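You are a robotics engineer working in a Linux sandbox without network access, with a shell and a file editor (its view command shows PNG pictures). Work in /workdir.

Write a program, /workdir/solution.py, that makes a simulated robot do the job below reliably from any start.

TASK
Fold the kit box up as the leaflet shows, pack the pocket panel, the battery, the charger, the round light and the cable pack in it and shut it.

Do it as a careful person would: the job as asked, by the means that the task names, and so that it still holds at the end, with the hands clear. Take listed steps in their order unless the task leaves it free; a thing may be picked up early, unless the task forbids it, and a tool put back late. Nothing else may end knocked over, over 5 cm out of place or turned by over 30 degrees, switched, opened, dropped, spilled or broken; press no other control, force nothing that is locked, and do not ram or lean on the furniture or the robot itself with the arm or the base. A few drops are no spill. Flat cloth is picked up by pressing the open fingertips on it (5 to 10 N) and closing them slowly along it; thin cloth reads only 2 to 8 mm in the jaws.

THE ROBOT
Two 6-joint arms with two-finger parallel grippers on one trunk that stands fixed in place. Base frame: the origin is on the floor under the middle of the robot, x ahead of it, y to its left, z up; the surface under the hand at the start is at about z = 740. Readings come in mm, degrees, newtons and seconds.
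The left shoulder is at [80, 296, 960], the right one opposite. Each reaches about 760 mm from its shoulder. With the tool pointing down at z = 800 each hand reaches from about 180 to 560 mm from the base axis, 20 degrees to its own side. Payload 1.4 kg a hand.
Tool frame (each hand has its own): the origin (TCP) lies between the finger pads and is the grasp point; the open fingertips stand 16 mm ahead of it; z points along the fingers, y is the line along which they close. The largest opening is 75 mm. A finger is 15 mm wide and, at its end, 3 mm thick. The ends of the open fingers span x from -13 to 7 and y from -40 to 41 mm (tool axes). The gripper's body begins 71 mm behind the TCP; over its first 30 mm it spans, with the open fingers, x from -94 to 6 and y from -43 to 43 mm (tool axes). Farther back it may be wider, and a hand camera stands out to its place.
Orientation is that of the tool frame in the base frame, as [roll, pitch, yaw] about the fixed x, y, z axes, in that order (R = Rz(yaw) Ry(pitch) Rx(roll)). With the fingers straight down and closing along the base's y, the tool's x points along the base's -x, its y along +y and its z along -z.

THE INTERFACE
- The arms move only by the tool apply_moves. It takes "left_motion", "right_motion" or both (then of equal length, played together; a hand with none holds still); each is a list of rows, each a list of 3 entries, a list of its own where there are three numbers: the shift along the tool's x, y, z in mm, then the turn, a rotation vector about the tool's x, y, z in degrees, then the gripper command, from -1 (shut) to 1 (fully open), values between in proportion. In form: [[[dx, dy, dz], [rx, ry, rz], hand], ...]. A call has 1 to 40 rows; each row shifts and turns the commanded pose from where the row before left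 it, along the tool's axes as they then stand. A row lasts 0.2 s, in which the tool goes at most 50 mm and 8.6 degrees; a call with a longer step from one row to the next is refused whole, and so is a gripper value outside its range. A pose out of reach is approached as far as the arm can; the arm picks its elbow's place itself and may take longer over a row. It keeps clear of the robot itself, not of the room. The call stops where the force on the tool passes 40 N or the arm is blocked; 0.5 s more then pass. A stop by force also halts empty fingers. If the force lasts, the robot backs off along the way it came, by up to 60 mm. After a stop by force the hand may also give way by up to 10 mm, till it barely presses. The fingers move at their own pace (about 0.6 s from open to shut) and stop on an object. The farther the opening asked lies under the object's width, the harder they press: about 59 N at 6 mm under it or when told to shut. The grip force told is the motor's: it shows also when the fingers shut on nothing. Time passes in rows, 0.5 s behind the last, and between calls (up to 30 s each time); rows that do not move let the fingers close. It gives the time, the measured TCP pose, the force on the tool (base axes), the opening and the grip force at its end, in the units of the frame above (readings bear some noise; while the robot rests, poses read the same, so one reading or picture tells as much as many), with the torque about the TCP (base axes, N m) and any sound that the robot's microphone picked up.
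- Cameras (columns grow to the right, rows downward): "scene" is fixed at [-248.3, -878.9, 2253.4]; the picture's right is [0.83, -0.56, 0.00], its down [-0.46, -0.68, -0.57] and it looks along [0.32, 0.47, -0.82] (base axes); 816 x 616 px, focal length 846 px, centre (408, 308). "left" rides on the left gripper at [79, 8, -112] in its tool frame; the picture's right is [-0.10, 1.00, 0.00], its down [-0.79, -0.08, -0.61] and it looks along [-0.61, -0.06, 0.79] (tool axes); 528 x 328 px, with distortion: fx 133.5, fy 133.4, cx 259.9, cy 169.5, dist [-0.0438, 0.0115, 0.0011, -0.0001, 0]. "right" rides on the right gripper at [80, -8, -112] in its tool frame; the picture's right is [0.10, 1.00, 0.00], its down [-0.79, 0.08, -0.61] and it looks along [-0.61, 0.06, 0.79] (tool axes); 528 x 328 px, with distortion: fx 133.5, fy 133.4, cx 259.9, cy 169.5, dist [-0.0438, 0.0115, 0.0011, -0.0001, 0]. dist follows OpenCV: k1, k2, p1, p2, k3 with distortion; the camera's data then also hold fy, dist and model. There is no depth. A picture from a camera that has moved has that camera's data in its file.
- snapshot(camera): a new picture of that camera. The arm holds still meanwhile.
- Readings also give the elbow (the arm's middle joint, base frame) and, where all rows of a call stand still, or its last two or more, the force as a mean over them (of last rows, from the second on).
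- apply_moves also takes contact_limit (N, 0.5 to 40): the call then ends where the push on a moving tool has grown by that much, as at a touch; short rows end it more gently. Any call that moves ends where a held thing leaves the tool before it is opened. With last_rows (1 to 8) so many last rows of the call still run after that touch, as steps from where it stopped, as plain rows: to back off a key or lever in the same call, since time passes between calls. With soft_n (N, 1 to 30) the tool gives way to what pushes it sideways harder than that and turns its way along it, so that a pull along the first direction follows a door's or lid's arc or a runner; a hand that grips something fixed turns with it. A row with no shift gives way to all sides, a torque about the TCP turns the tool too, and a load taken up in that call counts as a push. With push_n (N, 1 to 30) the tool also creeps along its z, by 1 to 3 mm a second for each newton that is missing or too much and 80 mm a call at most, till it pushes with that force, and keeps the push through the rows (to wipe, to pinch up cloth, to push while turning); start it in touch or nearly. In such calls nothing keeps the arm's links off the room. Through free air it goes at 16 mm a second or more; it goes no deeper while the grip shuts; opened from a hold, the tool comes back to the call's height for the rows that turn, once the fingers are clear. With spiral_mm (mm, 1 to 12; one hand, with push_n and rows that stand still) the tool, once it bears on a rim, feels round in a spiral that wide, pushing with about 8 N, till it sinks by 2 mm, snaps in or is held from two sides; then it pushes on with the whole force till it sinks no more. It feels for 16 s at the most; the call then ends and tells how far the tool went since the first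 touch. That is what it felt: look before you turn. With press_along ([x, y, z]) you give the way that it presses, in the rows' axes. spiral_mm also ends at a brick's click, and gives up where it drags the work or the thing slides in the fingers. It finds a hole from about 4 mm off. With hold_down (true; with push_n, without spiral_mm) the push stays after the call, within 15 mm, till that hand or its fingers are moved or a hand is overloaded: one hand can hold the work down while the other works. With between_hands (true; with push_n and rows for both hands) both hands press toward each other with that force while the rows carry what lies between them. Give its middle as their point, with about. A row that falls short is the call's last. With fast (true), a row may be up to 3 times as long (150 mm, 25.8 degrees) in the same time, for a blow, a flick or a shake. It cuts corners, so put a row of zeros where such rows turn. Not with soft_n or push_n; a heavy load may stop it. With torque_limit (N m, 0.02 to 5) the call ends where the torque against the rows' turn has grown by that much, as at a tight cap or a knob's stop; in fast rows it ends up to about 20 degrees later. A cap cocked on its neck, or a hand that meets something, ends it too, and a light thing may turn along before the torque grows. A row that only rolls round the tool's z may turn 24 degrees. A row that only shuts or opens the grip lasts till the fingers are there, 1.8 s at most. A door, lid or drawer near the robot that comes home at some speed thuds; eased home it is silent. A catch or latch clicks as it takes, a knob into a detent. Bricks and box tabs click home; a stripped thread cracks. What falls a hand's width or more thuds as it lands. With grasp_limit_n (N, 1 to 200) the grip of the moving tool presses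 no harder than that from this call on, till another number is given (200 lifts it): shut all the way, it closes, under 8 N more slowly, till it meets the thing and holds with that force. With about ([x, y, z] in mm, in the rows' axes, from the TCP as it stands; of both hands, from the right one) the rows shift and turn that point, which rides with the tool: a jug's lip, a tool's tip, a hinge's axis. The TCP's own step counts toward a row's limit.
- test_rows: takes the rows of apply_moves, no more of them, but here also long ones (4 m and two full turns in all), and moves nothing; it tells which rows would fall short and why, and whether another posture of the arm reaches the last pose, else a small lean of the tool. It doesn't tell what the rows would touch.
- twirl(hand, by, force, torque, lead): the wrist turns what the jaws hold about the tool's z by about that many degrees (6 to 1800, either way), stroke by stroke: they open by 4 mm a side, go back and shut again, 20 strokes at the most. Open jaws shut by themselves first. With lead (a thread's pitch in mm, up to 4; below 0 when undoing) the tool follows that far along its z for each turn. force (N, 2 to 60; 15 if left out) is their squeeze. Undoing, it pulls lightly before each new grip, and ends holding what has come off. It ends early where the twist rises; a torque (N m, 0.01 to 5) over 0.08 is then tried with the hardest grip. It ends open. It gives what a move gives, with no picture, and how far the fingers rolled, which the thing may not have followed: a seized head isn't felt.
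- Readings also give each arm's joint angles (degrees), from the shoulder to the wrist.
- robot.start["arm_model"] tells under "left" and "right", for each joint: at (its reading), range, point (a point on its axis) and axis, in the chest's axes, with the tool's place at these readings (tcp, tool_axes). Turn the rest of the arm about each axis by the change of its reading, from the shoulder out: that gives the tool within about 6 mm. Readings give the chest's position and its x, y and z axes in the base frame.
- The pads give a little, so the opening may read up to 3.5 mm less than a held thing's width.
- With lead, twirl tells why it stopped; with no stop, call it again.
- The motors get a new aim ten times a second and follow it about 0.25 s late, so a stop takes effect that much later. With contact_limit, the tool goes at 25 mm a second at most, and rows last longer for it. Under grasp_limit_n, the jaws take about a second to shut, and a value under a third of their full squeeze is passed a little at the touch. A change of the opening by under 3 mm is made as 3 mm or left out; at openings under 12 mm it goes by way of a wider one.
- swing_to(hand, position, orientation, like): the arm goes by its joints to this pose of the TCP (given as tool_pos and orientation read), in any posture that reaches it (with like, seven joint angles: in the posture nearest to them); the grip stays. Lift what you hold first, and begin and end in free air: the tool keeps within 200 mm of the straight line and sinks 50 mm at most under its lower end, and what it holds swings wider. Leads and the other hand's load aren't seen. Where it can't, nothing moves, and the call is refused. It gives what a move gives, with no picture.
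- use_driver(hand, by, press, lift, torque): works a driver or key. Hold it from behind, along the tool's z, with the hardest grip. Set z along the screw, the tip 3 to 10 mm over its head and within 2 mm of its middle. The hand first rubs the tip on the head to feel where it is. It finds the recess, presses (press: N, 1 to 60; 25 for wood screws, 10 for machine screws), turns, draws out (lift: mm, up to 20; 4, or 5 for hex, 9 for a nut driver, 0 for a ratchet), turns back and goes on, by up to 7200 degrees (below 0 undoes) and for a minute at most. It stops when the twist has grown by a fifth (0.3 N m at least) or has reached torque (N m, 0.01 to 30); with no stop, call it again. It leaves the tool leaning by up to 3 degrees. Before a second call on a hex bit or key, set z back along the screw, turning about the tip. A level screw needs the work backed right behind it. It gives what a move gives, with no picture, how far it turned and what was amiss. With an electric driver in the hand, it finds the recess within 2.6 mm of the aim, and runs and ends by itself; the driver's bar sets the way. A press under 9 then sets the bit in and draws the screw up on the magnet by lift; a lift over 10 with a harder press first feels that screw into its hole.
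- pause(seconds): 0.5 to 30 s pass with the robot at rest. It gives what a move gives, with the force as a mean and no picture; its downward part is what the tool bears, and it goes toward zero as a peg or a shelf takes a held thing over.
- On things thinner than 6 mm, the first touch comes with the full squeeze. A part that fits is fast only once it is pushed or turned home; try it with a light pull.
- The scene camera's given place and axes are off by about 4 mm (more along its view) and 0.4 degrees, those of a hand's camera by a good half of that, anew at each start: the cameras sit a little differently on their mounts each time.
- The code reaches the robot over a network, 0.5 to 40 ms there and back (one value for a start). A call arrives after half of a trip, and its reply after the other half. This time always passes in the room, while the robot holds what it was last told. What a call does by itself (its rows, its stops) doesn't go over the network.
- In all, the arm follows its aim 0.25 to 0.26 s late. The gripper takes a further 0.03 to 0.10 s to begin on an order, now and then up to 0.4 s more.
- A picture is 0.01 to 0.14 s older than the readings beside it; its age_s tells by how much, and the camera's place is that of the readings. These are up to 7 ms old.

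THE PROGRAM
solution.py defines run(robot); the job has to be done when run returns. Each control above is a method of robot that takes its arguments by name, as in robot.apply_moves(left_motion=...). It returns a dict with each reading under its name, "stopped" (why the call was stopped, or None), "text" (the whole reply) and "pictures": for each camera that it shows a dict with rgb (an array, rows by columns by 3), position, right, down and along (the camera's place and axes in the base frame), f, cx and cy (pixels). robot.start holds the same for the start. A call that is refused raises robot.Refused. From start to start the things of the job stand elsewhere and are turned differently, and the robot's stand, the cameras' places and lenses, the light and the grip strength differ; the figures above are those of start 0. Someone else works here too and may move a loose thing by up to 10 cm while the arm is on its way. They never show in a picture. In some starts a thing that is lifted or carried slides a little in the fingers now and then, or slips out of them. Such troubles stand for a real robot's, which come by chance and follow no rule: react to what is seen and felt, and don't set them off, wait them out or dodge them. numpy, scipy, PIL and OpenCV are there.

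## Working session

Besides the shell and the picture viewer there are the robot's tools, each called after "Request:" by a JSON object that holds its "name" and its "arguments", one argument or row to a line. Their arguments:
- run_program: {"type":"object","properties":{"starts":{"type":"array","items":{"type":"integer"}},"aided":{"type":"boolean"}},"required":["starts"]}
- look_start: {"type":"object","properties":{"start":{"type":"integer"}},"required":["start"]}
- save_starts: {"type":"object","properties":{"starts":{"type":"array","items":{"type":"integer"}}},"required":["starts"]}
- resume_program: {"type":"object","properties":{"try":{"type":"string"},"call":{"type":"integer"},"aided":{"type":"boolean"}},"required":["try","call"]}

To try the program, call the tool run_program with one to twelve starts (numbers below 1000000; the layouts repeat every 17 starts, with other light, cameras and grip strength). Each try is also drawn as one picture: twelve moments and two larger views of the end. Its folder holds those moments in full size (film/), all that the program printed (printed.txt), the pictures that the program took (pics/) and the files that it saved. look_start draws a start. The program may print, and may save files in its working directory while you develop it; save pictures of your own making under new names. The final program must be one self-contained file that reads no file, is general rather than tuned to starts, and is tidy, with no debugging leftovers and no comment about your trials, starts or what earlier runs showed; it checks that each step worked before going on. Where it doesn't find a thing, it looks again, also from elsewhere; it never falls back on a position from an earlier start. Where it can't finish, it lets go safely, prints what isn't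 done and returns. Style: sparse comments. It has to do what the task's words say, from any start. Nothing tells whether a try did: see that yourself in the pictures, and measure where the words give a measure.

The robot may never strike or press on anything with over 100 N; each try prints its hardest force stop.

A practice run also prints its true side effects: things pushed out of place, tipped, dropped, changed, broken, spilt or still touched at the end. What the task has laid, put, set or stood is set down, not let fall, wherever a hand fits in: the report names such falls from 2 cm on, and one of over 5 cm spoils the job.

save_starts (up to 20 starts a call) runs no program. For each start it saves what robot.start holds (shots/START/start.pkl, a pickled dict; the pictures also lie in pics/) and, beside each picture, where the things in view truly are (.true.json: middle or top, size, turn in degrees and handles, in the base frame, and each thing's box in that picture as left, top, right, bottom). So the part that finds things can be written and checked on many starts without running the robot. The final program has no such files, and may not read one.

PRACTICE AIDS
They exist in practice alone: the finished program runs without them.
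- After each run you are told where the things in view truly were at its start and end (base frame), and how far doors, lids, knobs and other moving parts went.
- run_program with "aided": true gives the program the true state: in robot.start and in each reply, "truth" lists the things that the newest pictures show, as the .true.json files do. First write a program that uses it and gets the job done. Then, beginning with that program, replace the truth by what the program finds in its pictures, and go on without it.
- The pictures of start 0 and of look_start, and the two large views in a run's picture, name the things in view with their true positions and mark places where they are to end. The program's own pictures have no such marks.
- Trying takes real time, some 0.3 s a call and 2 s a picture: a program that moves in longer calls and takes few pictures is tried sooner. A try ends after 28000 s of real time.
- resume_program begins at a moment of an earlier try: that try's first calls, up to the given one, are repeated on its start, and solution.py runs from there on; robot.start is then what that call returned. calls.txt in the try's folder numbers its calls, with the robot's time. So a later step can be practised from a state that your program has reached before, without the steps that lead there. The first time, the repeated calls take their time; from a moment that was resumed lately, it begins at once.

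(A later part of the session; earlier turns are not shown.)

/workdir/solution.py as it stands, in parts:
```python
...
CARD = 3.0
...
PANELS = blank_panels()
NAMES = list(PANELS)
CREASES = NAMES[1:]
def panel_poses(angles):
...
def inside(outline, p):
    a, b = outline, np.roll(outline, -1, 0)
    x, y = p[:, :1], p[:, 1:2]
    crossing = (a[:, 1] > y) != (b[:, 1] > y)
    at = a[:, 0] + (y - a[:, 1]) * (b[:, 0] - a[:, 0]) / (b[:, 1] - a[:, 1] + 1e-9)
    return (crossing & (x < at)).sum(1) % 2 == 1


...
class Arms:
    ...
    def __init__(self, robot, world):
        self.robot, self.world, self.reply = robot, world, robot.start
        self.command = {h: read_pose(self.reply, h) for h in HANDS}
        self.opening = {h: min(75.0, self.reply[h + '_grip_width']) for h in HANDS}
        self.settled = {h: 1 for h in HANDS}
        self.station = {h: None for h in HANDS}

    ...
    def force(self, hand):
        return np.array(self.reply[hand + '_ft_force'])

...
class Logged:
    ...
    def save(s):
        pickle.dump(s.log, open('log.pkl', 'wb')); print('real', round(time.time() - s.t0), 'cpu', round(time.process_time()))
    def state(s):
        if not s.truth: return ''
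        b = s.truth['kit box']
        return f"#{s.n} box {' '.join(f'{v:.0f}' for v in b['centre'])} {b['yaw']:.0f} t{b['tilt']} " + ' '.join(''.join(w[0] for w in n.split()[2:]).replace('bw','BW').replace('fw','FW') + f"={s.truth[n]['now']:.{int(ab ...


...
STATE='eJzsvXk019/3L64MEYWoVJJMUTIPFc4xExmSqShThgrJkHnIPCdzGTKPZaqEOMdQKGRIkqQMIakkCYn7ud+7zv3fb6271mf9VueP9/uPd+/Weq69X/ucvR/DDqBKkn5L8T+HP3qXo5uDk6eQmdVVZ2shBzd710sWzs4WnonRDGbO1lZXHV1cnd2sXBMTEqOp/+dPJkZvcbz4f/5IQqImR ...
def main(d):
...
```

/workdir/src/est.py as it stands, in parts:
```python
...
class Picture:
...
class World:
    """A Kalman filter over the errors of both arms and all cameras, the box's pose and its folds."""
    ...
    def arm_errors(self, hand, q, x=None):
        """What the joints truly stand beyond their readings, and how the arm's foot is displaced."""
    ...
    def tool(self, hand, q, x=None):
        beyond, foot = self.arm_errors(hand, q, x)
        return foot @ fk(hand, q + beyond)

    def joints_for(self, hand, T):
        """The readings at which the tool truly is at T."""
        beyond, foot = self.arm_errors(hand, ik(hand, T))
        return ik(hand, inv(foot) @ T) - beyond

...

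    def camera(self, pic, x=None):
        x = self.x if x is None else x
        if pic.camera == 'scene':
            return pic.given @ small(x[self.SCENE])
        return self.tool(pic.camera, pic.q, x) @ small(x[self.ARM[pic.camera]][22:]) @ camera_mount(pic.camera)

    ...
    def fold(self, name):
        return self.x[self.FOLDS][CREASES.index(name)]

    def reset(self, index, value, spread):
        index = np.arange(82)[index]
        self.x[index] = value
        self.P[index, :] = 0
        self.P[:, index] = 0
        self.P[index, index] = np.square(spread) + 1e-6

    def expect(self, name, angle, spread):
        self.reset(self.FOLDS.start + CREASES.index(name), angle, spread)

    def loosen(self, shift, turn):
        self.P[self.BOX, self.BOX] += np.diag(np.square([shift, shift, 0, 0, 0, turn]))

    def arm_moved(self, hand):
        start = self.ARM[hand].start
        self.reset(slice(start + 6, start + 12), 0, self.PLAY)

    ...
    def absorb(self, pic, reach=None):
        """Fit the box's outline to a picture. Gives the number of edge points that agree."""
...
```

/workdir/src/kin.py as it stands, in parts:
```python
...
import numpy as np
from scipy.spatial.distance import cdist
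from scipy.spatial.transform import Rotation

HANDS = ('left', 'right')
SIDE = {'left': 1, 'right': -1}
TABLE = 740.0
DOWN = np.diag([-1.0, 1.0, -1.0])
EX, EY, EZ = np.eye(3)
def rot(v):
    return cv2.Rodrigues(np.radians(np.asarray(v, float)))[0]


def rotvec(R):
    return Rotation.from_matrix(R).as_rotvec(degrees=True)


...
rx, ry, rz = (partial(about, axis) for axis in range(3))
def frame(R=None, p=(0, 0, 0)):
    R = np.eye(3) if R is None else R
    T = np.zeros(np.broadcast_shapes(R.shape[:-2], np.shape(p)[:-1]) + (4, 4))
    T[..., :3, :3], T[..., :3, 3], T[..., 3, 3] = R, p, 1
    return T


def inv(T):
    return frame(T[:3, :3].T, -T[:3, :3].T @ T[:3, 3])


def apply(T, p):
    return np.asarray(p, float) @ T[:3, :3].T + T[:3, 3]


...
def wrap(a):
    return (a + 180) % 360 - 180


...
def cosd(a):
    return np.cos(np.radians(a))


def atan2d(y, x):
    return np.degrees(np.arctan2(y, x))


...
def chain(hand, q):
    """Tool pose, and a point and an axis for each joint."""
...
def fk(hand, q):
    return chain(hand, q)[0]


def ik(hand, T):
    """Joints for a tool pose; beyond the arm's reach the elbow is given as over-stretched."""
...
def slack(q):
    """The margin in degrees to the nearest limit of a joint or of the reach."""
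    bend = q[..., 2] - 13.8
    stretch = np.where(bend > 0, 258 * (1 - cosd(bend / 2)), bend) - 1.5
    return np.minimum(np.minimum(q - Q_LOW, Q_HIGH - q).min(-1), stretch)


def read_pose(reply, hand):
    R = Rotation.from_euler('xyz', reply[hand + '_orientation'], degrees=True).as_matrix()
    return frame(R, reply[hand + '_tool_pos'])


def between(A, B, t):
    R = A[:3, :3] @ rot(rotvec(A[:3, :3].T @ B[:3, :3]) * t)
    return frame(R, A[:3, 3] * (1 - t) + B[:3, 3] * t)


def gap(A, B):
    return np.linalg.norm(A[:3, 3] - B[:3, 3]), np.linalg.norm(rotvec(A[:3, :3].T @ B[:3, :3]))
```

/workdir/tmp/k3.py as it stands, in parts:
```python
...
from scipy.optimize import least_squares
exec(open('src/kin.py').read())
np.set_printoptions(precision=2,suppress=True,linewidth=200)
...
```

```bash
cd /workdir && python3 - <<'E'
s=open('src/est.py').read()
a=s.index('        beyond, foot = self.arm_errors(hand, ik(hand, T))');b=s.index('    def camera(self')
s=s[:a]+'''        q = ik(hand, T)
        for _ in range(2):
            beyond, foot = self.arm_errors(hand, q)
            q = ik(hand, inv(foot) @ T) - beyond
        return q

'''+s[b:]
open('src/est.py','w').write(s)
s=open('src/kin.py').read()
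s=s.replace("SIDE = {'left': 1, 'right': -1}\n","SIDE = {'left': 1, 'right': -1}\nOTHER = {'left': 'right', 'right': 'left'}\n").replace("from scipy.spatial.distance import cdist\n","from scipy.spatial import cKDTree\n")
open('src/kin.py','w').write(s)
E
cat > src/ctl.py <<'E'


class Failed(Exception):
    pass


# Degrees that a joint yields for one N m: in its motor, and unread behind it.
GIVE = np.degrees(1 / np.array([300, 350, 300, 13, 13, 10.0]))
FLEX = np.array([0.03, 0.03, 0.05, 0.35, 0.8, 0.8])
TIP = np.array([0, 0, 16.0])


class Station:
    """Where a point of the tool stands, how the tool is turned and opened, and the force that the point exerts."""

    def __init__(self, place, R, opening, force=(0, 0, 0), point=TIP):
        self.place, self.R, self.opening, self.force, self.point = (
            np.asarray(v, float) for v in (place, R, opening, force, point))

    def pose(self):
        return frame(self.R, self.place - (self.R @ self.point[..., None])[..., 0])

    def but(self, **changes):
        return Station(**{**vars(self), **changes})

    def within(self, T):
        return self.but(place=apply(T, self.place), R=T[:3, :3] @ self.R, force=self.force @ T[:3, :3].T)

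    def raised(self, by):
        return self.but(place=self.place + by * EZ, force=0 * self.force)

    def toward(self, goal, t):
        mixed = {key: value + (vars(goal)[key] - value) * t for key, value in vars(self).items()}
        return Station(**mixed).but(R=self.R @ rot(rotvec(self.R.T @ goal.R) * t))


def stack(stations):
    return Station(**{key: [vars(s)[key] for s in stations] for key in vars(stations[0])})


def postures(world, hand, station):
    """The joints as they stand at a station, and as they must be commanded for its force."""
    q = world.joints_for(hand, station.pose())
    T, points, axes = chain(hand, q)
    at = T[..., :3, 3] + (T[..., :3, :3] @ station.point[..., None])[..., 0]
    torques = (np.cross(at[..., None, :] - points, station.force[..., None, :]) * axes).sum(-1) / 1000
    return q, q + torques * (GIVE + FLEX)


class Arms:
    """Moves the tools to true poses, by way of the world's picture of the arms' errors."""

    def __init__(self, robot, world):
        self.robot, self.world, self.reply = robot, world, robot.start
        self.command = {h: read_pose(self.reply, h) for h in HANDS}
        self.opening = {h: min(75.0, self.width(h)) for h in HANDS}
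        self.settled = {h: 1 for h in HANDS}
        self.station = {h: None for h in HANDS}
        self.heard = ''

    def joints(self, hand):
        q = ik(hand, read_pose(self.reply, hand))
        return q - FLEX / GIVE * (self.commanded(hand) - q)

    def commanded(self, hand):
        return ik(hand, self.command[hand])

    def pose(self, hand):
        return self.world.tool(hand, self.joints(hand))

    def aim(self, hand):
        if self.station[hand]:
            return self.station[hand]
        T = self.world.tool(hand, self.commanded(hand))
        return Station(apply(T, TIP), T[:3, :3], self.opening[hand])

    def miss(self, hand):
        """How far the working point stands from its station."""
        aim = self.aim(hand)
        return apply(self.pose(hand), aim.point) - aim.place

    def force(self, hand):
        return np.array(self.reply[hand + '_ft_force'])

    def width(self, hand):
        return self.reply[hand + '_grip_width']

    def picture(self, camera):
        data = self.robot.snapshot(camera=camera)['pictures'][camera]
        if camera == 'scene':
            return Picture(camera, data)
        return Picture(camera, data, self.joints(camera), self.width(camera))

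    def wait(self, seconds):
        self.reply = self.robot.pause(seconds=seconds)

    def play(self, tracks, free=False, **options):
        """tracks: for each hand, a commanded pose and an opening for each row. True if all rows ran."""
        count = len(next(iter(tracks.values())))
        size = int(np.ceil(count / np.ceil(count / 40)))
        for first in range(0, count, size):
            motions = {}
            for hand, track in tracks.items():
                rows = motions[hand + '_motion'] = []
                for T, opening in track[first:first + size]:
                    D, grip = inv(self.command[hand]) @ T, float(np.clip(opening / 37.5 - 1, -1, 1))
                    rows.append([D[:3, 3].tolist(), rotvec(D[:3, :3]).tolist(), grip])
                    self.command[hand], self.opening[hand] = T, float(opening)
                self.world.arm_moved(hand)
                self.station[hand] = None
            self.reply = self.robot.apply_moves(**motions, **options)
            self.heard += self.reply['text']
            self.robot.log[-1][2]['cmd'] = dict(self.command)  # DEV
            short = [h for h in HANDS if any(key.startswith(h + ' hand out of reach') for key in self.reply)]
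            if short or self.reply['stopped']:
                print('!!', self.robot.n, self.reply['stopped'], [v for k, v in self.reply.items() if 'out of reach' in k])  # DEV
                for hand in tracks if self.reply['stopped'] else short:
                    self.command[hand], self.settled[hand] = read_pose(self.reply, hand), 1
                return False
        for hand in tracks if free else ():
            self.settled[hand] = min(self.settled[hand] + 1, 8)
            self.command[hand] = between(self.command[hand], read_pose(self.reply, hand), 1 / self.settled[hand])
        return True

    def move(self, paths, step=12.0, **options):
        """paths: for each hand, as many stations to pass on straight lines."""
        rows = {h: [self.aim(h)] for h in paths}
        for goals in zip(*paths.values()):
            starts, count = [rows[h][-1] for h in paths], 1
            for start, goal in zip(starts, goals):
                shift, turn = gap(start.pose(), goal.pose())
                change = np.linalg.norm(goal.force - start.force)
                count = max(count, np.ceil(shift / step), np.ceil(max(turn / 6, shift / 40) + change / 5))
            for hand, start, goal in zip(paths, starts, goals):
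                rows[hand] += [start.toward(goal, t / count) for t in np.arange(1, count + 1)]
        tracks = {}
        for hand in paths:
            stations = stack(rows[hand][1:])
            q = postures(self.world, hand, stations)[1]
            if slack(q).min() < -1:
                print('reach', hand, q[slack(q).argmin()], stations.place[slack(q).argmin()])  # DEV
                raise Failed(f'the {hand} hand does not reach')
            tracks[hand] = list(zip(fk(hand, q), stations.opening))
        done = self.play(tracks, **options)
        if done:
            self.station.update({h: paths[h][-1] for h in paths})
        return done

    def swing(self, routes, openings, step=50.0, turn=15.0):
        """Through free air, along these finely spaced joint angles."""
        shifts = [np.linalg.norm(np.diff(fk(h, q)[:, :3, 3], axis=0), axis=1) / step for h, q in routes.items()]
        turns = [np.linalg.norm(np.diff(q, axis=0), axis=1) / turn for q in routes.values()]
        clock = np.r_[0, np.cumsum(np.max(shifts + turns, 0) + 1e-6)]
        count = int(clock[-1] + 3)
        speed = np.minimum(np.minimum(np.arange(count), np.arange(count)[::-1]) + 1, 3)
        times = np.cumsum(speed) / speed.sum() * clock[-1]
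        tracks = {h: [(T, openings[h]) for T in fk(h, interp1d(clock, q, axis=0)(times))] for h, q in routes.items()}
        return self.play(tracks, free=True, fast=True)
E
sed -i 's/^from scipy.spatial import cKDTree/from scipy.interpolate import interp1d\nfrom scipy.spatial import cKDTree/' src/kin.py
cat > src/plan.py <<'E'


def hand_balls():
    """x, y, z, radius, and the finger that the ball rides on."""
    balls = [(-46, 0, -115, 34, 0), (-44, 0, -166, 43, 0), (84, 0, -118, 24, 0), (45, 0, -120, 15, 0),
             (12, 0, -118, 15, 0)]
    for s in (-1, 1):
        balls += [(0, s, 11, 6, s), (-4, 3 * s, -5, 10, s), (-12, 5 * s, -28, 17, s), (-12, 13 * s, -55, 17, s),
                  (-45, 12 * s, -52, 18, s), (-78, 12 * s, -62, 17, s), (-16, 26 * s, -82, 22, 0),
                  (-74, 26 * s, -82, 22, 0)]
    return np.array(balls, float)


HAND_BALLS = hand_balls()
RADII = np.r_[HAND_BALLS[:, 3], 42, 45, 38, 38, 38, 38, 45]
REST = {h: np.array([SIDE[h] * 25, 10, 100, 70, 0, 0.0]) for h in HANDS}


def body(world, hand, q, opening):
    """Centres of the balls that cover a hand, its wrist and its forearm."""
    beyond, foot = world.arm_errors(hand, q)
    T, points, axes = chain(hand, q + beyond)
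    local = HAND_BALLS[:, :3] + np.multiply.outer(opening, np.outer(HAND_BALLS[:, 4], EY / 2))
    gripper = local @ np.swapaxes(T[..., :3, :3], -1, -2) + T[..., None, :3, 3]
    motor = points[..., 4:5, :] + 68 * axes[..., 4:5, :]
    forearm = np.linspace(points[..., 3, :], points[..., 2, :], 6, axis=-2)
    return apply(foot, np.concatenate([gripper, motor, forearm], -2))


def room_between(a, b):
    squares = (a * a).sum(-1)[..., None] + (b * b).sum(-1)[..., None, :] - 2 * a @ np.swapaxes(b, -1, -2)
    return (np.sqrt(abs(squares)) - RADII[:, None] - RADII).min((-1, -2))


def room_around(balls, points):
    """The gap from a body to these points, to the robot's chest plate and to the table."""
    chest = np.linalg.norm(np.maximum(abs(balls - (0, 0, 895)) - (135, 400, 30), 0), axis=-1)
    table = np.where(RADII > 12, balls[..., 2] - TABLE + 6, np.inf)
    things = cKDTree(points).query(balls, distance_upper_bound=90)[0] if len(points) else np.inf
    return (np.minimum(np.minimum(chest, table), things) - RADII).min(-1)


def shortfall(value, wanted):
    """A cost that reaches 10 where nothing is left of the wanted margin."""
    return 10 * np.square(np.maximum(1 - value / wanted, 0))


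def panel_samples(step=10.0):
    samples = {}
    for name, (_, _, _, outline) in PANELS.items():
        low, high = outline.min(0) + 0.5, outline.max(0) - 0.5
        grid = np.meshgrid(*[np.linspace(a, b, int((b - a) / step) + 2) for a, b in zip(low, high)], [CARD / 2])
        grid = np.stack(grid, -1).reshape(-1, 3)
        samples[name] = grid[inside(outline, grid)]
    return samples


PANEL_SAMPLES = panel_samples()


def card_points(world, without=(), **folds):
    """Points on the card that stands up, with some folds at other angles than now."""
    poses = panel_poses([folds.get(name, world.fold(name)) for name in CREASES])
    points = np.vstack([apply(poses[name], PANEL_SAMPLES[name]) for name in NAMES if name not in without])
    return apply(world.box(), points[points[:, 2] > 9])


def leanings(tilts, roll_step=45):
    """Tool orientations that lean to all sides by these angles and are rolled all round, and their tilts."""
    leans = [(tilt, heading) for tilt in tilts for heading in (range(0, 360, 30) if tilt else (0,))]
    pairs = [(rot(rz(heading) @ EY * tilt) @ rz(roll) @ DOWN, tilt)
             for tilt, heading in leans for roll in range(0, 360, roll_step)]
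    return tuple(np.array(column) for column in zip(*pairs))


def hardship(world, hand, stations, points, room=12):
    """The cost of standing at each station for want of reach or room, and the body there."""
    q, command = postures(world, hand, stations)
    balls = body(world, hand, q, stations.opening)
    margin = np.minimum(slack(q), slack(command))
    return shortfall(margin, 12) + 50 * (margin < 1) + shortfall(room_around(balls, points), room), balls


def find_routes(world, starts, goals, openings, points):
    """Joint paths for both arms that keep clear of the points and of each other."""
    n, options = 25, {}
    for hand in HANDS:
        a, b = starts[hand], goals.get(hand, starts[hand])
        lifts = []
        for q in (a, b):
            higher = ik(hand, frame(None, np.outer([0, 30, 60, 90], EZ)) @ fk(hand, q))
            lifts.append(higher[max(np.flatnonzero(slack(higher) > 3), default=0)])
        corners = [(a, b), (a, *lifts, b), (a, REST[hand], b), (a, lifts[0], REST[hand], lifts[1], b)]
        q = np.array([interp1d(np.linspace(0, 1, len(c)), c, axis=0)(np.linspace(0, 1, n)) for c in corners])
        balls = body(world, hand, q, openings[hand])
        room = room_around(balls, points)
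        length = abs(np.diff(q, axis=1) * (2, 2, 2, 1, 1, 1)).max(-1).sum(1) / 300
        options[hand] = list(zip(q, balls, shortfall(room, 25).mean(1) * length * 3 + shortfall(room, 10).max(1), length))
    steps = np.arange(n)
    early, late = np.r_[steps, 0 * steps + n - 1], np.r_[0 * steps, steps]
    plans = []
    for (qa, a, cost_a, length_a), (qb, b, cost_b, length_b) in product(*options.values()):
        for i, j in ((steps, steps), (early, late), (late, early)):
            length = max(length_a, length_b) + min(length_a, length_b) * (0.3 if i is j else 1)
            plans.append((cost_a + cost_b + length + shortfall(room_between(a[i], b[j]).min(), 35), qa[i], qb[j]))
    cost, *routes = min(plans, key=lambda plan: plan[0])
    if cost > 6: print('route cost', round(cost, 1))  # DEV
    return {h: q for h, q in zip(HANDS, routes) if h in goals or np.ptp(q, axis=0).max() > 1}
E
cat > src/job.py <<'E'


HOLD_FORCE = 24.0
HOLD_TURNS, HOLD_TILTS = leanings((0, 15, 30, 42))


class Worker:
    """One hand works on the box while the other holds it down."""

    def __init__(self, robot):
        self.world = World()
        self.arms = Arms(robot, self.world)
        self.things = np.zeros((0, 3))
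        self.hand = self.hold = None

    def obstacles(self, without=(), **folds):
        return np.vstack([self.things, card_points(self.world, without, **folds)])

    def travel(self, goals):
        """Take the hands through free air to stations or joint angles."""
        arms = self.arms
        stations = {h: goal for h, goal in goals.items() if isinstance(goal, Station)}
        ends = {**goals, **{h: self.world.joints_for(h, s.pose()) for h, s in stations.items()}}
        openings = {**arms.opening, **{h: s.opening for h, s in stations.items()}}
        if min(slack(q) for q in ends.values()) < -1:
            raise Failed('a place is out of reach')
        routes = find_routes(self.world, {h: arms.commanded(h) for h in HANDS}, ends, openings, self.obstacles())
        if not arms.swing(routes, openings):
            raise Failed('an arm was held up on its way')

    def look(self, *cameras):
        counts = [self.world.absorb(self.arms.picture(camera)) for camera in cameras]
        self.note('look', counts, est=True)  # DEV
        return sum(counts)

    def choose(self, ways, spots, moving, swept):
        """The best hand and way for it, and a station that holds the box down meanwhile.
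        ways: (cost, way, stations, cost of each spot)."""
        box = self.world.box()
        stations = stack([stack(way[2]) for way in ways]).within(box)
        holds = Station(np.array(spots)[:, None], HOLD_TURNS, 0, -HOLD_FORCE * EZ)
        standing, choices = self.obstacles(moving), []
        sweep = np.vstack([self.obstacles()] + [card_points(self.world, **folds) for folds in swept])
        for hand in HANDS:
            costs, balls = hardship(self.world, hand, stations, standing)
            costs = costs.max(1) + [way[0] for way in ways]
            held, hold_balls = hardship(self.world, OTHER[hand], holds.within(box), np.unique(sweep, axis=0))
            held = held + np.square(HOLD_TILTS / 40)
            for i in np.argsort(costs)[:10]:
                total = costs[i] + held + np.array(ways[i][3])[:, None]
                fair = total < total.min() + 12
                total[~fair] = np.inf
                total[fair] += shortfall(room_between(hold_balls[fair][:, None], balls[i]).min(1), 40) * 2
                spot, turn = np.unravel_index(total.argmin(), total.shape)
                choices.append((total.min(), hand, i, Station(spots[spot], HOLD_TURNS[turn], 0)))
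                choices[-1] += (costs[i], held[spot, turn], HOLD_TILTS[turn])  # DEV
        best = min(choices, key=lambda choice: choice[0])
        print('choose', moving, best[1], ways[best[2]][1], 'cost', np.array([best[0], *best[4:]]), 'spot', best[3].place[:2])  # DEV
        if best[0] > 45:
            raise Failed('the hands find no room')
        return best[1], ways[best[2]], best[3]

    def prepare(self, ways, spots, moving, swept=()):
        """Bring one hand to the start of the best way and hold the box down with the other."""
        self.hand, (_, way, stations, _), hold = self.choose(ways, spots, moving, swept)
        holder, box = OTHER[self.hand], self.world.box()
        self.travel({self.hand: stations[0].within(box), holder: hold.raised(70).within(box)})
        self.look(*HANDS)
        hold = hold.within(self.world.box())
        self.arms.move({holder: [hold.raised(12), hold.raised(4), hold, hold.but(force=-8 * EZ)]}, step=25)
        self.hold = hold.but(place=hold.place + self.arms.miss(holder))
        self.note('hold', self.arms.miss(holder))  # DEV
        if abs(self.arms.miss(holder)[2]) > 9:
            raise Failed('the holding hand does not bear on the card')
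        return way

    def work(self, *stations, step=8.0, hold_force=HOLD_FORCE):
        """Pass stations given in the box's frame. Gives how far off the last one the tool ends."""
        box = self.world.box()
        paths = {self.hand: [s.within(box) for s in stations]}
        if self.hold:
            paths[OTHER[self.hand]] = [self.hold.but(force=(*-0.8 * s.force[:2], -hold_force)) for s in paths[self.hand]]
        if not self.arms.move(paths, step):
            raise Failed('a hand was held up')
        return self.arms.miss(self.hand) @ box[:3, :3]

    def withdraw(self, height=75):
        """Ease off and lift both hands clear of the walls."""
        paths = {}
        for hand in HANDS:
            aim = self.arms.aim(hand)
            rise = max(TABLE + height - aim.place[2], 0)
            while rise > 0 and slack(self.world.joints_for(hand, aim.raised(rise).pose())) < 0:
                rise = max(rise - 5, 0)
            paths[hand] = [aim.raised(0), aim.raised(rise / 8), aim.raised(rise)]
        self.arms.move(paths, step=25)
        self.hold = None
        self.world.loosen(3, 1)


class Crease:
    """Places on the outer face of a panel as it folds, and a finger that pushes there."""

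    def __init__(self, name, along, flip=1, lean=0):
        _, point, self.axis, outline = PANELS[name]
        self.name, self.flip, self.lean = name, flip, lean
        self.out = np.cross(EZ, self.axis)
        self.hinge = point + along * self.axis
        reach = (outline - point[:2]) @ self.out[:2]
        self.length = 111.5 if name == 'front' else reach.max()
        self.width = np.ptp(outline[reach < 0.1] @ self.axis[:2])
        self.floor = 0.0

    def __repr__(self): return f'{self.hinge[:2]} flip {self.flip} lean {self.lean}'  # DEV
    def place(self, angle, radius):
        return self.hinge + rot(self.axis * angle) @ (radius * self.out - CARD / 2 * EZ) + self.floor * EZ

    def torque(self, bend):
        """N mm with which the crease resists at so many degrees past its set."""
        return self.width * np.clip(bend / 18, 0, 1) * 1.62

    def finger(self, angle, radius, tilt, inward=0.0, onward=0.0, overlap=0.0, opening=75):
        """The outer finger's inner face at a place, with its tip leading by tilt."""
        upright = np.array([-self.flip * self.axis, self.flip * self.out, -EZ]).T
        R = rot(-tilt * self.axis) @ rot(self.lean * self.out) @ upright
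        force = rot(self.axis * angle) @ (onward * EZ - inward * self.out)
        return Station(self.place(angle, radius), R, opening, force, TIP + (0, self.flip * opening / 2, -overlap))

    def pry(self, angle, tilt, inward):
        return self.finger(angle, self.length, tilt, inward, min(self.torque(angle) / self.length, 5.5))

    def bend(self, angle, start=10):
        """The panel's edge rides on the finger's face, and later the finger's tip on the panel's face."""
        tilt, overlap = np.interp(angle, (30, 80), (15, 10)), np.interp(angle, (start, 70), (6, 12))
        opening = np.interp(angle, (45, 80), (75, 30))
        torque = self.torque(angle - start) * np.interp(angle, (60, 130), (1, 0.75))
        if angle + tilt >= 90:
            return self.finger(angle, self.length - overlap, tilt, 0, torque / (self.length - overlap), 0, opening)
        onward = torque / self.length
        inward = max(min(onward / np.tan(np.radians(angle + tilt)), 6), np.interp(angle, (25, 50), (5, 0)))
        return self.finger(angle, self.length, tilt, inward, onward, overlap, opening)


def grid(xs, ys):
    return np.array([(x, y, CARD + 1) for x in xs for y in ys], float)


BASE_SPOTS = grid((-60, -30, 0, 30, 60), (-60, -30, 0, 30, 60))
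LID_SPOTS = grid((-60, -30, 0, 30, 60), (-280, -250, -220, -190, -160))
FINGER_END = np.array([(x, s * y, z) for x, y, z in ((-4, 3, 16), (4, 3, 16), (-12, 7, 0), (7, 7, 0)) for s in (-1, 1)])


class Folder(Worker):
    def ways_to_lift(self, name, alongs, spots, later):
        ways = []
        for along, flip, lean in product(alongs, (-1, 1), (0, -12, 12)):
            crease = Crease(name, along, flip, lean)
            stations = [crease.finger(0, crease.length + 4, 6).raised(35), crease.pry(0, 10, 9), crease.bend(10),
                        crease.bend(45), crease.bend(90), *later(crease)]
            ways.append((abs(lean) / 6, crease, stations, np.square((spots - crease.hinge) @ crease.axis / 50)))
        return ways

    def lift_edge(self, crease):
        """Work a flat panel's edge off the table by friction until the fingertip fits under it."""
        length = crease.length
        self.work(crease.finger(0, length + 4, 6).raised(8), step=15)
        self.look(self.hand)
        miss = self.work(crease.finger(0, length + 3, 6), crease.finger(0, length + 3, 6, 0, -3), step=4)
        self.note('down', miss)  # DEV
        crease.floor = miss[2]
        miss = self.work(crease.finger(0, length, 6, 9, -1.5), crease.finger(0, length, 6, 9, -1),
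                         *[crease.pry(angle, 6, 9) for angle in (2, 5, 8)])
        self.note('pry1', miss)  # DEV
        if miss @ crease.out < -10:
            raise Failed('the finger slipped over the edge')
        miss = self.work(crease.finger(3, length, 6, 6), crease.finger(2, length, 6), crease.finger(2, length + 2, 6),
                         crease.finger(0, length + 2, 10, 0, -2), crease.finger(0, length + 2, 10, 0, -2),
                         crease.finger(0, length, 10, 8, -2), crease.finger(0, length, 10, 8, -1),
                         *[crease.pry(angle, 10, 8) for angle in (2, 6, 12, 20, 28)])
        self.note('pry2', miss)  # DEV
        if miss @ crease.out < -10:
            raise Failed('the finger slipped over the edge')
        self.work(crease.finger(15, length, 10, 5, 1.5), crease.finger(10, length, 10, 1),
                  crease.finger(9, length + 5, 10), crease.finger(10, length + 4, 15, overlap=6))
        self.note('rel')  # DEV
        miss = self.work(*[crease.bend(angle) for angle in (10, 15, 22, 30, 45)], step=6)
        self.note('45', miss)  # DEV
        if miss @ crease.out < -14:
            raise Failed('the finger slipped over the edge')

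    def fold_flat(self, name, most, seconds):
        """Raise a panel that lies on the table, and bend it so far over that it springs back to upright."""
        spots = BASE_SPOTS if PANELS[name][0] == 'base' else LID_SPOTS
        alongs = {'side': (-60, -30, 0, 30, 60), 'flap': (-50, -25, 0, 25, 50),
                  'wing': np.array([-48, -18, 12]) * PANELS[name][2][1]}[name[:4]]
        ways = self.ways_to_lift(name, alongs, spots, lambda crease: [crease.bend(most)])
        crease = self.prepare(ways, spots, [name, 'fear' + name[4:], 'bear' + name[4:]] if name[:4] == 'side' else [name],
                              [{name: angle} for angle in (60, 90, 115, most)])
        self.world.expect(name, 0, 5)
        self.lift_edge(crease)
        miss = self.work(*[crease.bend(angle) for angle in np.linspace(55, most, 10)], step=10)
        self.note('over', miss)  # DEV
        self.arms.wait(seconds)
        self.note('held', self.arms.miss(self.hand))  # DEV
        back = [crease.bend(most - by) for by in (6, 12, 20, 35)]
        self.work(*[s.but(force=s.force * share) for s, share in zip(back, (0.6, 0.3, 0, 0))],
                  crease.finger(90, crease.length - 8, 10, opening=45), crease.finger(65, crease.length - 4, 10, opening=55),
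                  step=10)
        self.withdraw()
        self.world.expect(name, 0.62 * (most - 12), 6)
        self.look(*HANDS)

    def fold_ear(self, name, most, seconds):
        side = PANELS[name][0]
        crease = Crease(name, 12 * np.sign(PANELS[name][1][0] * PANELS[name][2][0]))

        def push(angle, R, force=0.0):
            folds = [self.world.fold(side) + 3 * force * cosd(angle) if n == side else 0 for n in CREASES]
            wall = panel_poses(folds)[side]
            normal = wall[:3, :3] @ rot(crease.axis * angle) @ EZ
            standoff = ((FINGER_END - TIP) @ R.T @ normal).max()
            return Station(apply(wall, crease.place(angle, 40)) - standoff * normal, R, 0, force * normal)

        ways = [(tilt / 12, R, [push(-22, R).raised(40), *[push(a, R, 1.8) for a in (-22, 45, 100, most)]], 0 * BASE_SPOTS[:, 0])
                for R, tilt in zip(*leanings((0, 12, 24)))]
        R = self.prepare(ways, BASE_SPOTS, [name, side], [{name: angle} for angle in (60, 90, 120, 150)])
        miss = self.work(push(-22, R), push(-5, R), *[push(a, R, 1.8) for a in np.linspace(15, most, 11)], step=12, hold_force=14)
        self.note('ear', miss)  # DEV
        self.arms.wait(seconds)
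        self.note('held')  # DEV
        self.work(push(most - 15, R, 0.8), *[push(a, R) for a in np.linspace(most - 30, 85, 4)], step=12, hold_force=8)
        self.withdraw()
        self.world.expect(name, 0.58 * (most - 12), 8)
        self.look(*HANDS)
E
cat > src/dev.py <<'E'


import base64, zlib, traceback
def _note(j, tag, *more, est=False):
    r = j.arms.robot; a = j.arms; w = j.world; extra = ''
    if est:
        extra = f"| est {w.x[World.BOX][[0, 1, 5]]} " + ' '.join(f"{n}={w.fold(n):.0f}~{np.sqrt(w.P[68 + i, 68 + i]):.0f}" for i, n in enumerate(CREASES) if abs(w.fold(n)) > 1.5)
    elif j.hand: extra = f"F {a.force(j.hand) @ w.box()[:3, :3]} w{a.width(j.hand):.0f}"
    print(f"{a.reply['clock']:.0f}s", tag, *more, r.state(), extra, *[f'[{k}]' for k in ('click', 'thud', 'crack') if k in a.reply['text']])
Worker.note = _note
Top = globals().get('Job', globals().get('Packer', Folder))
class Dev(Top):
    def __init__(s, robot):
        super().__init__(robot); s.r = robot; s.marks = {}
        if STATE:
            d = pickle.loads(zlib.decompress(base64.b64decode(STATE)))
            un = lambda v: Station(**v['ST']) if isinstance(v, dict) and 'ST' in v else v
            s.world.x, s.world.P, s.arms.command, s.arms.opening, s.arms.settled, robot.n = d[:6]
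            s.arms.station = {h: un(v) for h, v in d[6].items()}
            vars(s).update({k: un(v) for k, v in d[7].items()})
    def mark(s, name):
        en = lambda v: {'ST': vars(v)} if isinstance(v, Station) else v
        d = (s.world.x, s.world.P, s.arms.command, s.arms.opening, s.arms.settled, s.r.n, {h: en(v) for h, v in s.arms.station.items()},
             {k: en(v) for k, v in vars(s).items() if k not in ('world', 'arms', 'r', 'marks')})
        s.marks[name] = (s.r.n, base64.b64encode(zlib.compress(pickle.dumps(d))).decode())
        print('MARK', name, s.r.n)
    def truebox(s):
        b = s.r.truth['kit box']; return np.array([*b['centre'][:2], 0, 0, 0, wrap(b['yaw'] + 180)])
    def truecal(s):
        w = s.world
        s.travel(REST)
        w.reset(World.BOX, s.truebox(), [.3, .3, 0, 0, 0, .3])
        s.look('scene')
        c = apply(w.box(), (0, -75, 0))
        for side, pitch, roll, z in [(0, 0, 0, 130), (25, -20, 80, 90), (0, -30, -80, 90), (30, 10, -60, 60), (-15, 0, 70, 60), (0, -35, 0, 60)]:
            goals = {}
            for h in HANDS:
                k = SIDE[h]; p = c + w.box()[:3, 1] * np.sign(w.box()[1, 1]) * k * 170 + (0, 0, z)
                q = ik(h, frame(rz(atan2d(p[1] - 300 * k, p[0] - 60)) @ ry(pitch) @ rx(-k * side) @ rz(-k * roll) @ DOWN, p))
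                if slack(q) > 5: goals[h] = q
            if goals: s.travel(goals); print([w.absorb(s.arms.picture(h)) for h in goals], end=' ')
        s.mark('cal')
    def snap(s, *cams):
        for c in cams or ('scene', 'left', 'right'): s.arms.picture(c)
def run(robot):
    robot = Logged(robot); d = Dev(robot)
    try: main(d)
    except Exception: print(traceback.format_exc()[-700:])
    finally: robot.save(); pickle.dump(d.marks, open('marks.pkl', 'wb'))
E
cat > mk.py <<'E'
import sys,pickle,glob,os
# mk.py exp.py [run mark]
st=None
if len(sys.argv)>2:
    f=glob.glob(f'runs/{sys.argv[2]}*/marks.pkl')[0]
    n,st=pickle.load(open(f,'rb'))[sys.argv[3]];print('resume',os.path.dirname(f),'at call',n)
parts=[f for f in ['kin','box','est','see','ctl','plan','job','fold','pack','top','logr','dev'] if os.path.exists(f'src/{f}.py')]
s=''.join(open(f'src/{f}.py').read() for f in parts)+f'\nSTATE={st!r}\n'+open(sys.argv[1]).read()
compile(s,'solution.py','exec');open('solution.py','w').write(s)
E
cat > tmp/lib.py <<'E'
import pickle,glob,json,sys,os,time
for f in ['kin','box','est','see','ctl','plan','job','fold','pack','top']:
    if os.path.exists(f'/workdir/src/{f}.py'): exec(compile(open(f'/workdir/src/{f}.py').read(),f'/workdir/src/{f}.py','exec'))
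np.set_printoptions(precision=1,suppress=True,linewidth=200)
def truth(s):
    t=json.load(open(glob.glob(f'/workdir/shots/{s}/pics/*scene.true.json')[0]))
    return {x['name']:x for x in t['things']}
def start(s): return pickle.load(open(f'/workdir/shots/{s}/start.pkl','rb'))
def truebox(s):
    b=truth(s)['kit box'];return frame(rz(b['yaw']+180),(*b['centre'][:2],740))
class FakeRobot:
    """ideal arms, no pictures"""
    Refused=RuntimeError
    def __init__(s,st):
        s.start=start(st);s.T={h:read_pose(s.start,h) for h in HANDS};s.w={h:75 for h in HANDS};s.log=[(0,0,{})];s.n=0;s.t=0
    def reply(s):
        r={'text':'','stopped':None,'clock':s.t}
        for h in HANDS:
            r[h+'_tool_pos']=s.T[h][:3,3];r[h+'_orientation']=Rotation.from_matrix(s.T[h][:3,:3]).as_euler('xyz',degrees=True);r[h+'_grip_width']=s.w[h];r[h+'_ft_force']=[0,0,0]
        return r
    def pause(s,seconds): s.t+=seconds;return s.reply()
    def apply_moves(s,fast=False,**k):
        for h in HANDS:
            for d,r,g in k.get(h+'_motion',[]):
                assert np.linalg.norm(d)<=50*(1+2*fast) and np.linalg.norm(r)<=8.6*(1+2*fast),(d,r)
                s.T[h]=s.T[h]@frame(rot(r),d);s.w[h]=(g+1)*37.5;n=len(k[h+'_motion'])
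        s.t+=n*.2+.5;s.n+=1
        return s.reply()
def fake(cls,x,y,yaw):
    j=cls(FakeRobot(3));j.world.x[World.BOX]=x,y,0,0,0,yaw
    j.look=lambda *a:100;j.note=lambda *a,**k:0;j.arms.miss=lambda h:np.zeros(3)
    return j
E
python3 - <<'E'
exec(open('/workdir/tmp/lib.py').read())
j=fake(Folder,418,99,-4)
for n in ('side+','side-'):
    t=time.time();j.fold_flat(n,135,8);print(time.time()-t,j.arms.robot.t)
for n in ('fear+','fear-','bear+','bear-'):
    t=time.time();j.fold_ear(n,165,3);print(time.time()-t,j.arms.robot.t)
for n in ('wing+','wing-','flap'):
    t=time.time();j.fold_flat(n,168,5);print(time.time()-t,j.arms.robot.t)
E
```

```text
choose ['side+', 'fear+', 'bear+'] left [101.5  60. ] flip -1 lean -12 cost [117.6 117.4   0.1  15. ] spot [-60.  60.]Traceback (most recent call last):
  File "<stdin>", line 4, in <module>
  File "/workdir/src/job.py", line 197, in fold_flat
    crease = self.prepare(ways, spots, [name, 'fear' + name[4:], 'bear' + name[4:]] if name[:4] == 'side' else [name],
                          [{name: angle} for angle in (60, 90, 115, most)])
  File "/workdir/src/job.py", line 65, in prepare
    self.hand, (_, way, stations, _), hold = self.choose(ways, spots, moving, swept)
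                                             ~~~~~~~~~~~^^^^^^^^^^^^^^^^^^^^^^^^^^^^
  File "/workdir/src/job.py", line 60, in choose
    raise Failed('the hands find no room')
Failed: the hands find no room
```

```bash
cd /workdir && python3 - <<'E'
exec(open('/workdir/tmp/lib.py').read())
j=fake(Folder,418,99,-4)
ways=j.ways_to_lift('side+',(60,),BASE_SPOTS,lambda c:[c.bend(135)])
for w in ways:
    q,c=postures(j.world,'left',stack(w[2]).within(j.world.box()))
    print(w[1],slack(q),slack(c)); print(q[2],c[1],c[2])
E
```

```text
[101.5 -60. ] flip -1 lean 0 [-12.9 -17.7 -32.3 -24.9 -10.5   5.8] [-12.9 -28.1 -37.8 -31.7 -17.5   6.6]
[-23.7  85.5 -12.1 120.3  -5.1 109.1] [-24.6  85.8  -2.  116.1  -6.1 107.4] [-23.9  85.7 -11.9 125.8  -6.1 107.8]
[101.5 -60. ] flip -1 lean -12 [ -3.4  -8.3 -18.6 -10.8   4.3   9.1] [ -3.4 -14.  -24.  -17.4   4.1   9.8]
[-20.3  86.5  -2.6 106.6 -15.9 106.4] [-21.1  87.    7.4 102.  -16.4 104.4] [-20.6  86.8  -2.4 112.  -16.3 105.2]
[101.5 -60. ] flip -1 lean 12 [-28.8 -33.3 -47.1 -40.  -26.6 -12.2] [-28.8 -43.6 -52.4 -46.9 -33.6 -15.7]
[-27.1  85.3 -22.3 135.1   5.3 112.4] [-28.2  85.5 -12.8 131.6   3.6 111. ] [-27.3  85.4 -22.1 140.4   3.6 111. ]
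[101.5 -60. ] flip 1 lean 0 [-30.9 -35.3 -48.4 -41.4 -27.7 -13.4] [-30.9 -44.4 -53.5 -48.  -34.3 -16.4]
[-31.6  85.7 -29.2 136.4  -7.  -63.2] [-32.6  85.9 -19.8 132.4  -9.1 -59.6] [-31.8  85.8 -29.1 141.5  -9.4 -61.9]
[101.5 -60. ] flip 1 lean -12 [-19.6 -24.2 -34.3 -27.  -13.1   1.2] [-19.6 -29.6 -39.7 -33.9 -19.1   1.3]
[-28.3  84.9 -18.9 122.3 -17.2 -65.4] [-29.2  85.2  -8.6 117.6 -19.  -62.1] [-28.5  85.1 -18.8 127.7 -19.2 -64. ]
[101.5 -60. ] flip 1 lean 12 [-46.4 -50.6 -62.8 -55.9 -43.7 -30.3] [-46.4 -59.5 -67.3 -62.2 -49.7 -32.5]
[-34.7  87.2 -39.4 150.8   2.9 -60.4] [-35.7  87.4 -31.4 147.5   0.1 -56.5] [-34.8  87.3 -39.3 155.3  -0.1 -59.2]
```

```bash
cd /workdir && python3 - <<'E'
exec(open('/workdir/tmp/lib.py').read())
j=fake(Folder,418,99,-4)
for name,al,most in (('side+',(-60,-30,0,30,60),135),('side-',(-60,-30,0,30,60),135),('wing+',(48,18,-12),168),('wing-',(-48,-18,12),168),('flap',(-50,0,50),168),('front',(-20,0,20),90)):
  ways=j.ways_to_lift(name,al,BASE_SPOTS,lambda c:[c.bend(most)])
  st=stack([stack(w[2]) for w in ways]);nolean=np.array([w[1].lean==0 for w in ways])
  print(name,'x=300..460')
  for y in (-50,0,50,100,150):
    row=[]
    for x in range(300,461,20):
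        j.world.x[World.BOX]=x,y,0,0,0,0
        m=np.max([np.minimum(*map(slack,postures(j.world,h,st.within(j.world.box())))).min(1) for h in HANDS],0)
        row.append(f'{m[nolean].max():4.0f}/{m.max():3.0f}')
    print(f'{y:4}',*row)
E
```

```text
side+ x=300..460
 -50   15/ 24   10/ 19    7/ 14    7/ 12   -1/ 10  -17/  1  -26/-15  -36/-25  -46/-35
   0    8/ 21    0/ 15    0/  6    1/  5  -15/  6  -24/ -9  -33/-19  -43/-29  -52/-39
  50   15/ 24   10/ 19    7/ 14    7/ 12   -1/ 10  -17/  1  -26/-15  -36/-25  -46/-35
 100   19/ 24   15/ 21   14/ 19   10/ 16    4/ 11   -7/  3  -21/-13  -31/-23  -41/-33
 150   21/ 26   20/ 24   17/ 21   12/ 16    6/ 11   -2/  3  -19/-13  -28/-23  -38/-33
side- x=300..460
 -50   53/ 60   53/ 61   52/ 61   52/ 60   54/ 59   53/ 61   53/ 60   54/ 60   53/ 60
   0   53/ 61   54/ 60   53/ 60   53/ 59   52/ 61   54/ 60   53/ 59   52/ 60   50/ 59
  50   53/ 60   53/ 61   52/ 61   52/ 60   54/ 59   53/ 61   53/ 60   54/ 60   53/ 60
 100   50/ 60   51/ 59   53/ 60   54/ 61   53/ 60   52/ 59   54/ 54   53/ 53   54/ 56
 150   38/ 57   39/ 57   41/ 54   42/ 50   45/ 48   47/ 48   50/ 50   54/ 54   53/ 53
wing+ x=300..460
 -50   25/ 26   22/ 23   19/ 20   15/ 16   10/ 11    4/  5   -6/ -5  -21/-20  -31/-30
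   0   25/ 28   22/ 25   19/ 22   15/ 18   10/ 13    4/  8   -6/ -1  -21/-18  -31/-27
  50   24/ 28   22/ 25   19/ 23   15/ 19   10/ 14    4/  8   -7/ -1  -22/-17  -31/-27
 100   22/ 27   18/ 23   16/ 21   14/ 19    9/ 15    2/  8  -14/ -1  -24/-17  -34/-27
 150   19/ 26   15/ 23   10/ 18   10/ 14    6/ 14   -2/  8  -18/ -3  -28/-18  -38/-28
wing- x=300..460
 -50    2/ 10    5/ 12    8/ 15   12/ 19   16/ 22   20/ 26   24/ 30   28/ 34   33/ 38
   0   10/ 20   13/ 22   15/ 25   19/ 27   22/ 30   26/ 34   30/ 37   34/ 41   38/ 45
  50   21/ 32   22/ 33   25/ 35   27/ 38   30/ 40   34/ 43   37/ 47   41/ 50   45/ 49
 100   32/ 48   33/ 45   35/ 47   38/ 48   40/ 48   43/ 48   46/ 50   50/ 50   54/ 54
 150   44/ 60   45/ 59   47/ 58   49/ 57   51/ 53   54/ 54   53/ 53   54/ 54   53/ 53
flap x=300..460
 -50   46/ 46   47/ 50   45/ 55   47/ 55   46/ 53   44/ 56   42/ 54   40/ 55   37/ 55
   0   49/ 49   49/ 49   50/ 53   48/ 59   51/ 58   49/ 56   47/ 59   44/ 57   42/ 59
  50   51/ 51   49/ 49   52/ 53   50/ 59   52/ 60   51/ 58   49/ 61   47/ 59   44/ 59
 100   52/ 52   50/ 50   53/ 53   51/ 59   51/ 60   52/ 58   50/ 62   47/ 59   45/ 59
 150   52/ 52   50/ 50   53/ 55   51/ 60   53/ 60   52/ 58   49/ 61   47/ 59   44/ 60
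front x=300..460
 -50   44/ 44   42/ 47   40/ 50   38/ 50   36/ 50   33/ 49   30/ 47   24/ 44   16/ 38
   0   44/ 44   44/ 44   42/ 48   40/ 51   38/ 51   36/ 51   33/ 49   30/ 47   26/ 45
  50   44/ 44   44/ 44   43/ 46   41/ 51   39/ 51   37/ 51   34/ 51   32/ 49   28/ 47
 100   44/ 44   44/ 44   42/ 45   41/ 50   39/ 51   37/ 51   35/ 51   32/ 50   29/ 48
 150   42/ 42   42/ 42   41/ 47   40/ 52   38/ 52   37/ 52   34/ 51   32/ 49   29/ 47
```

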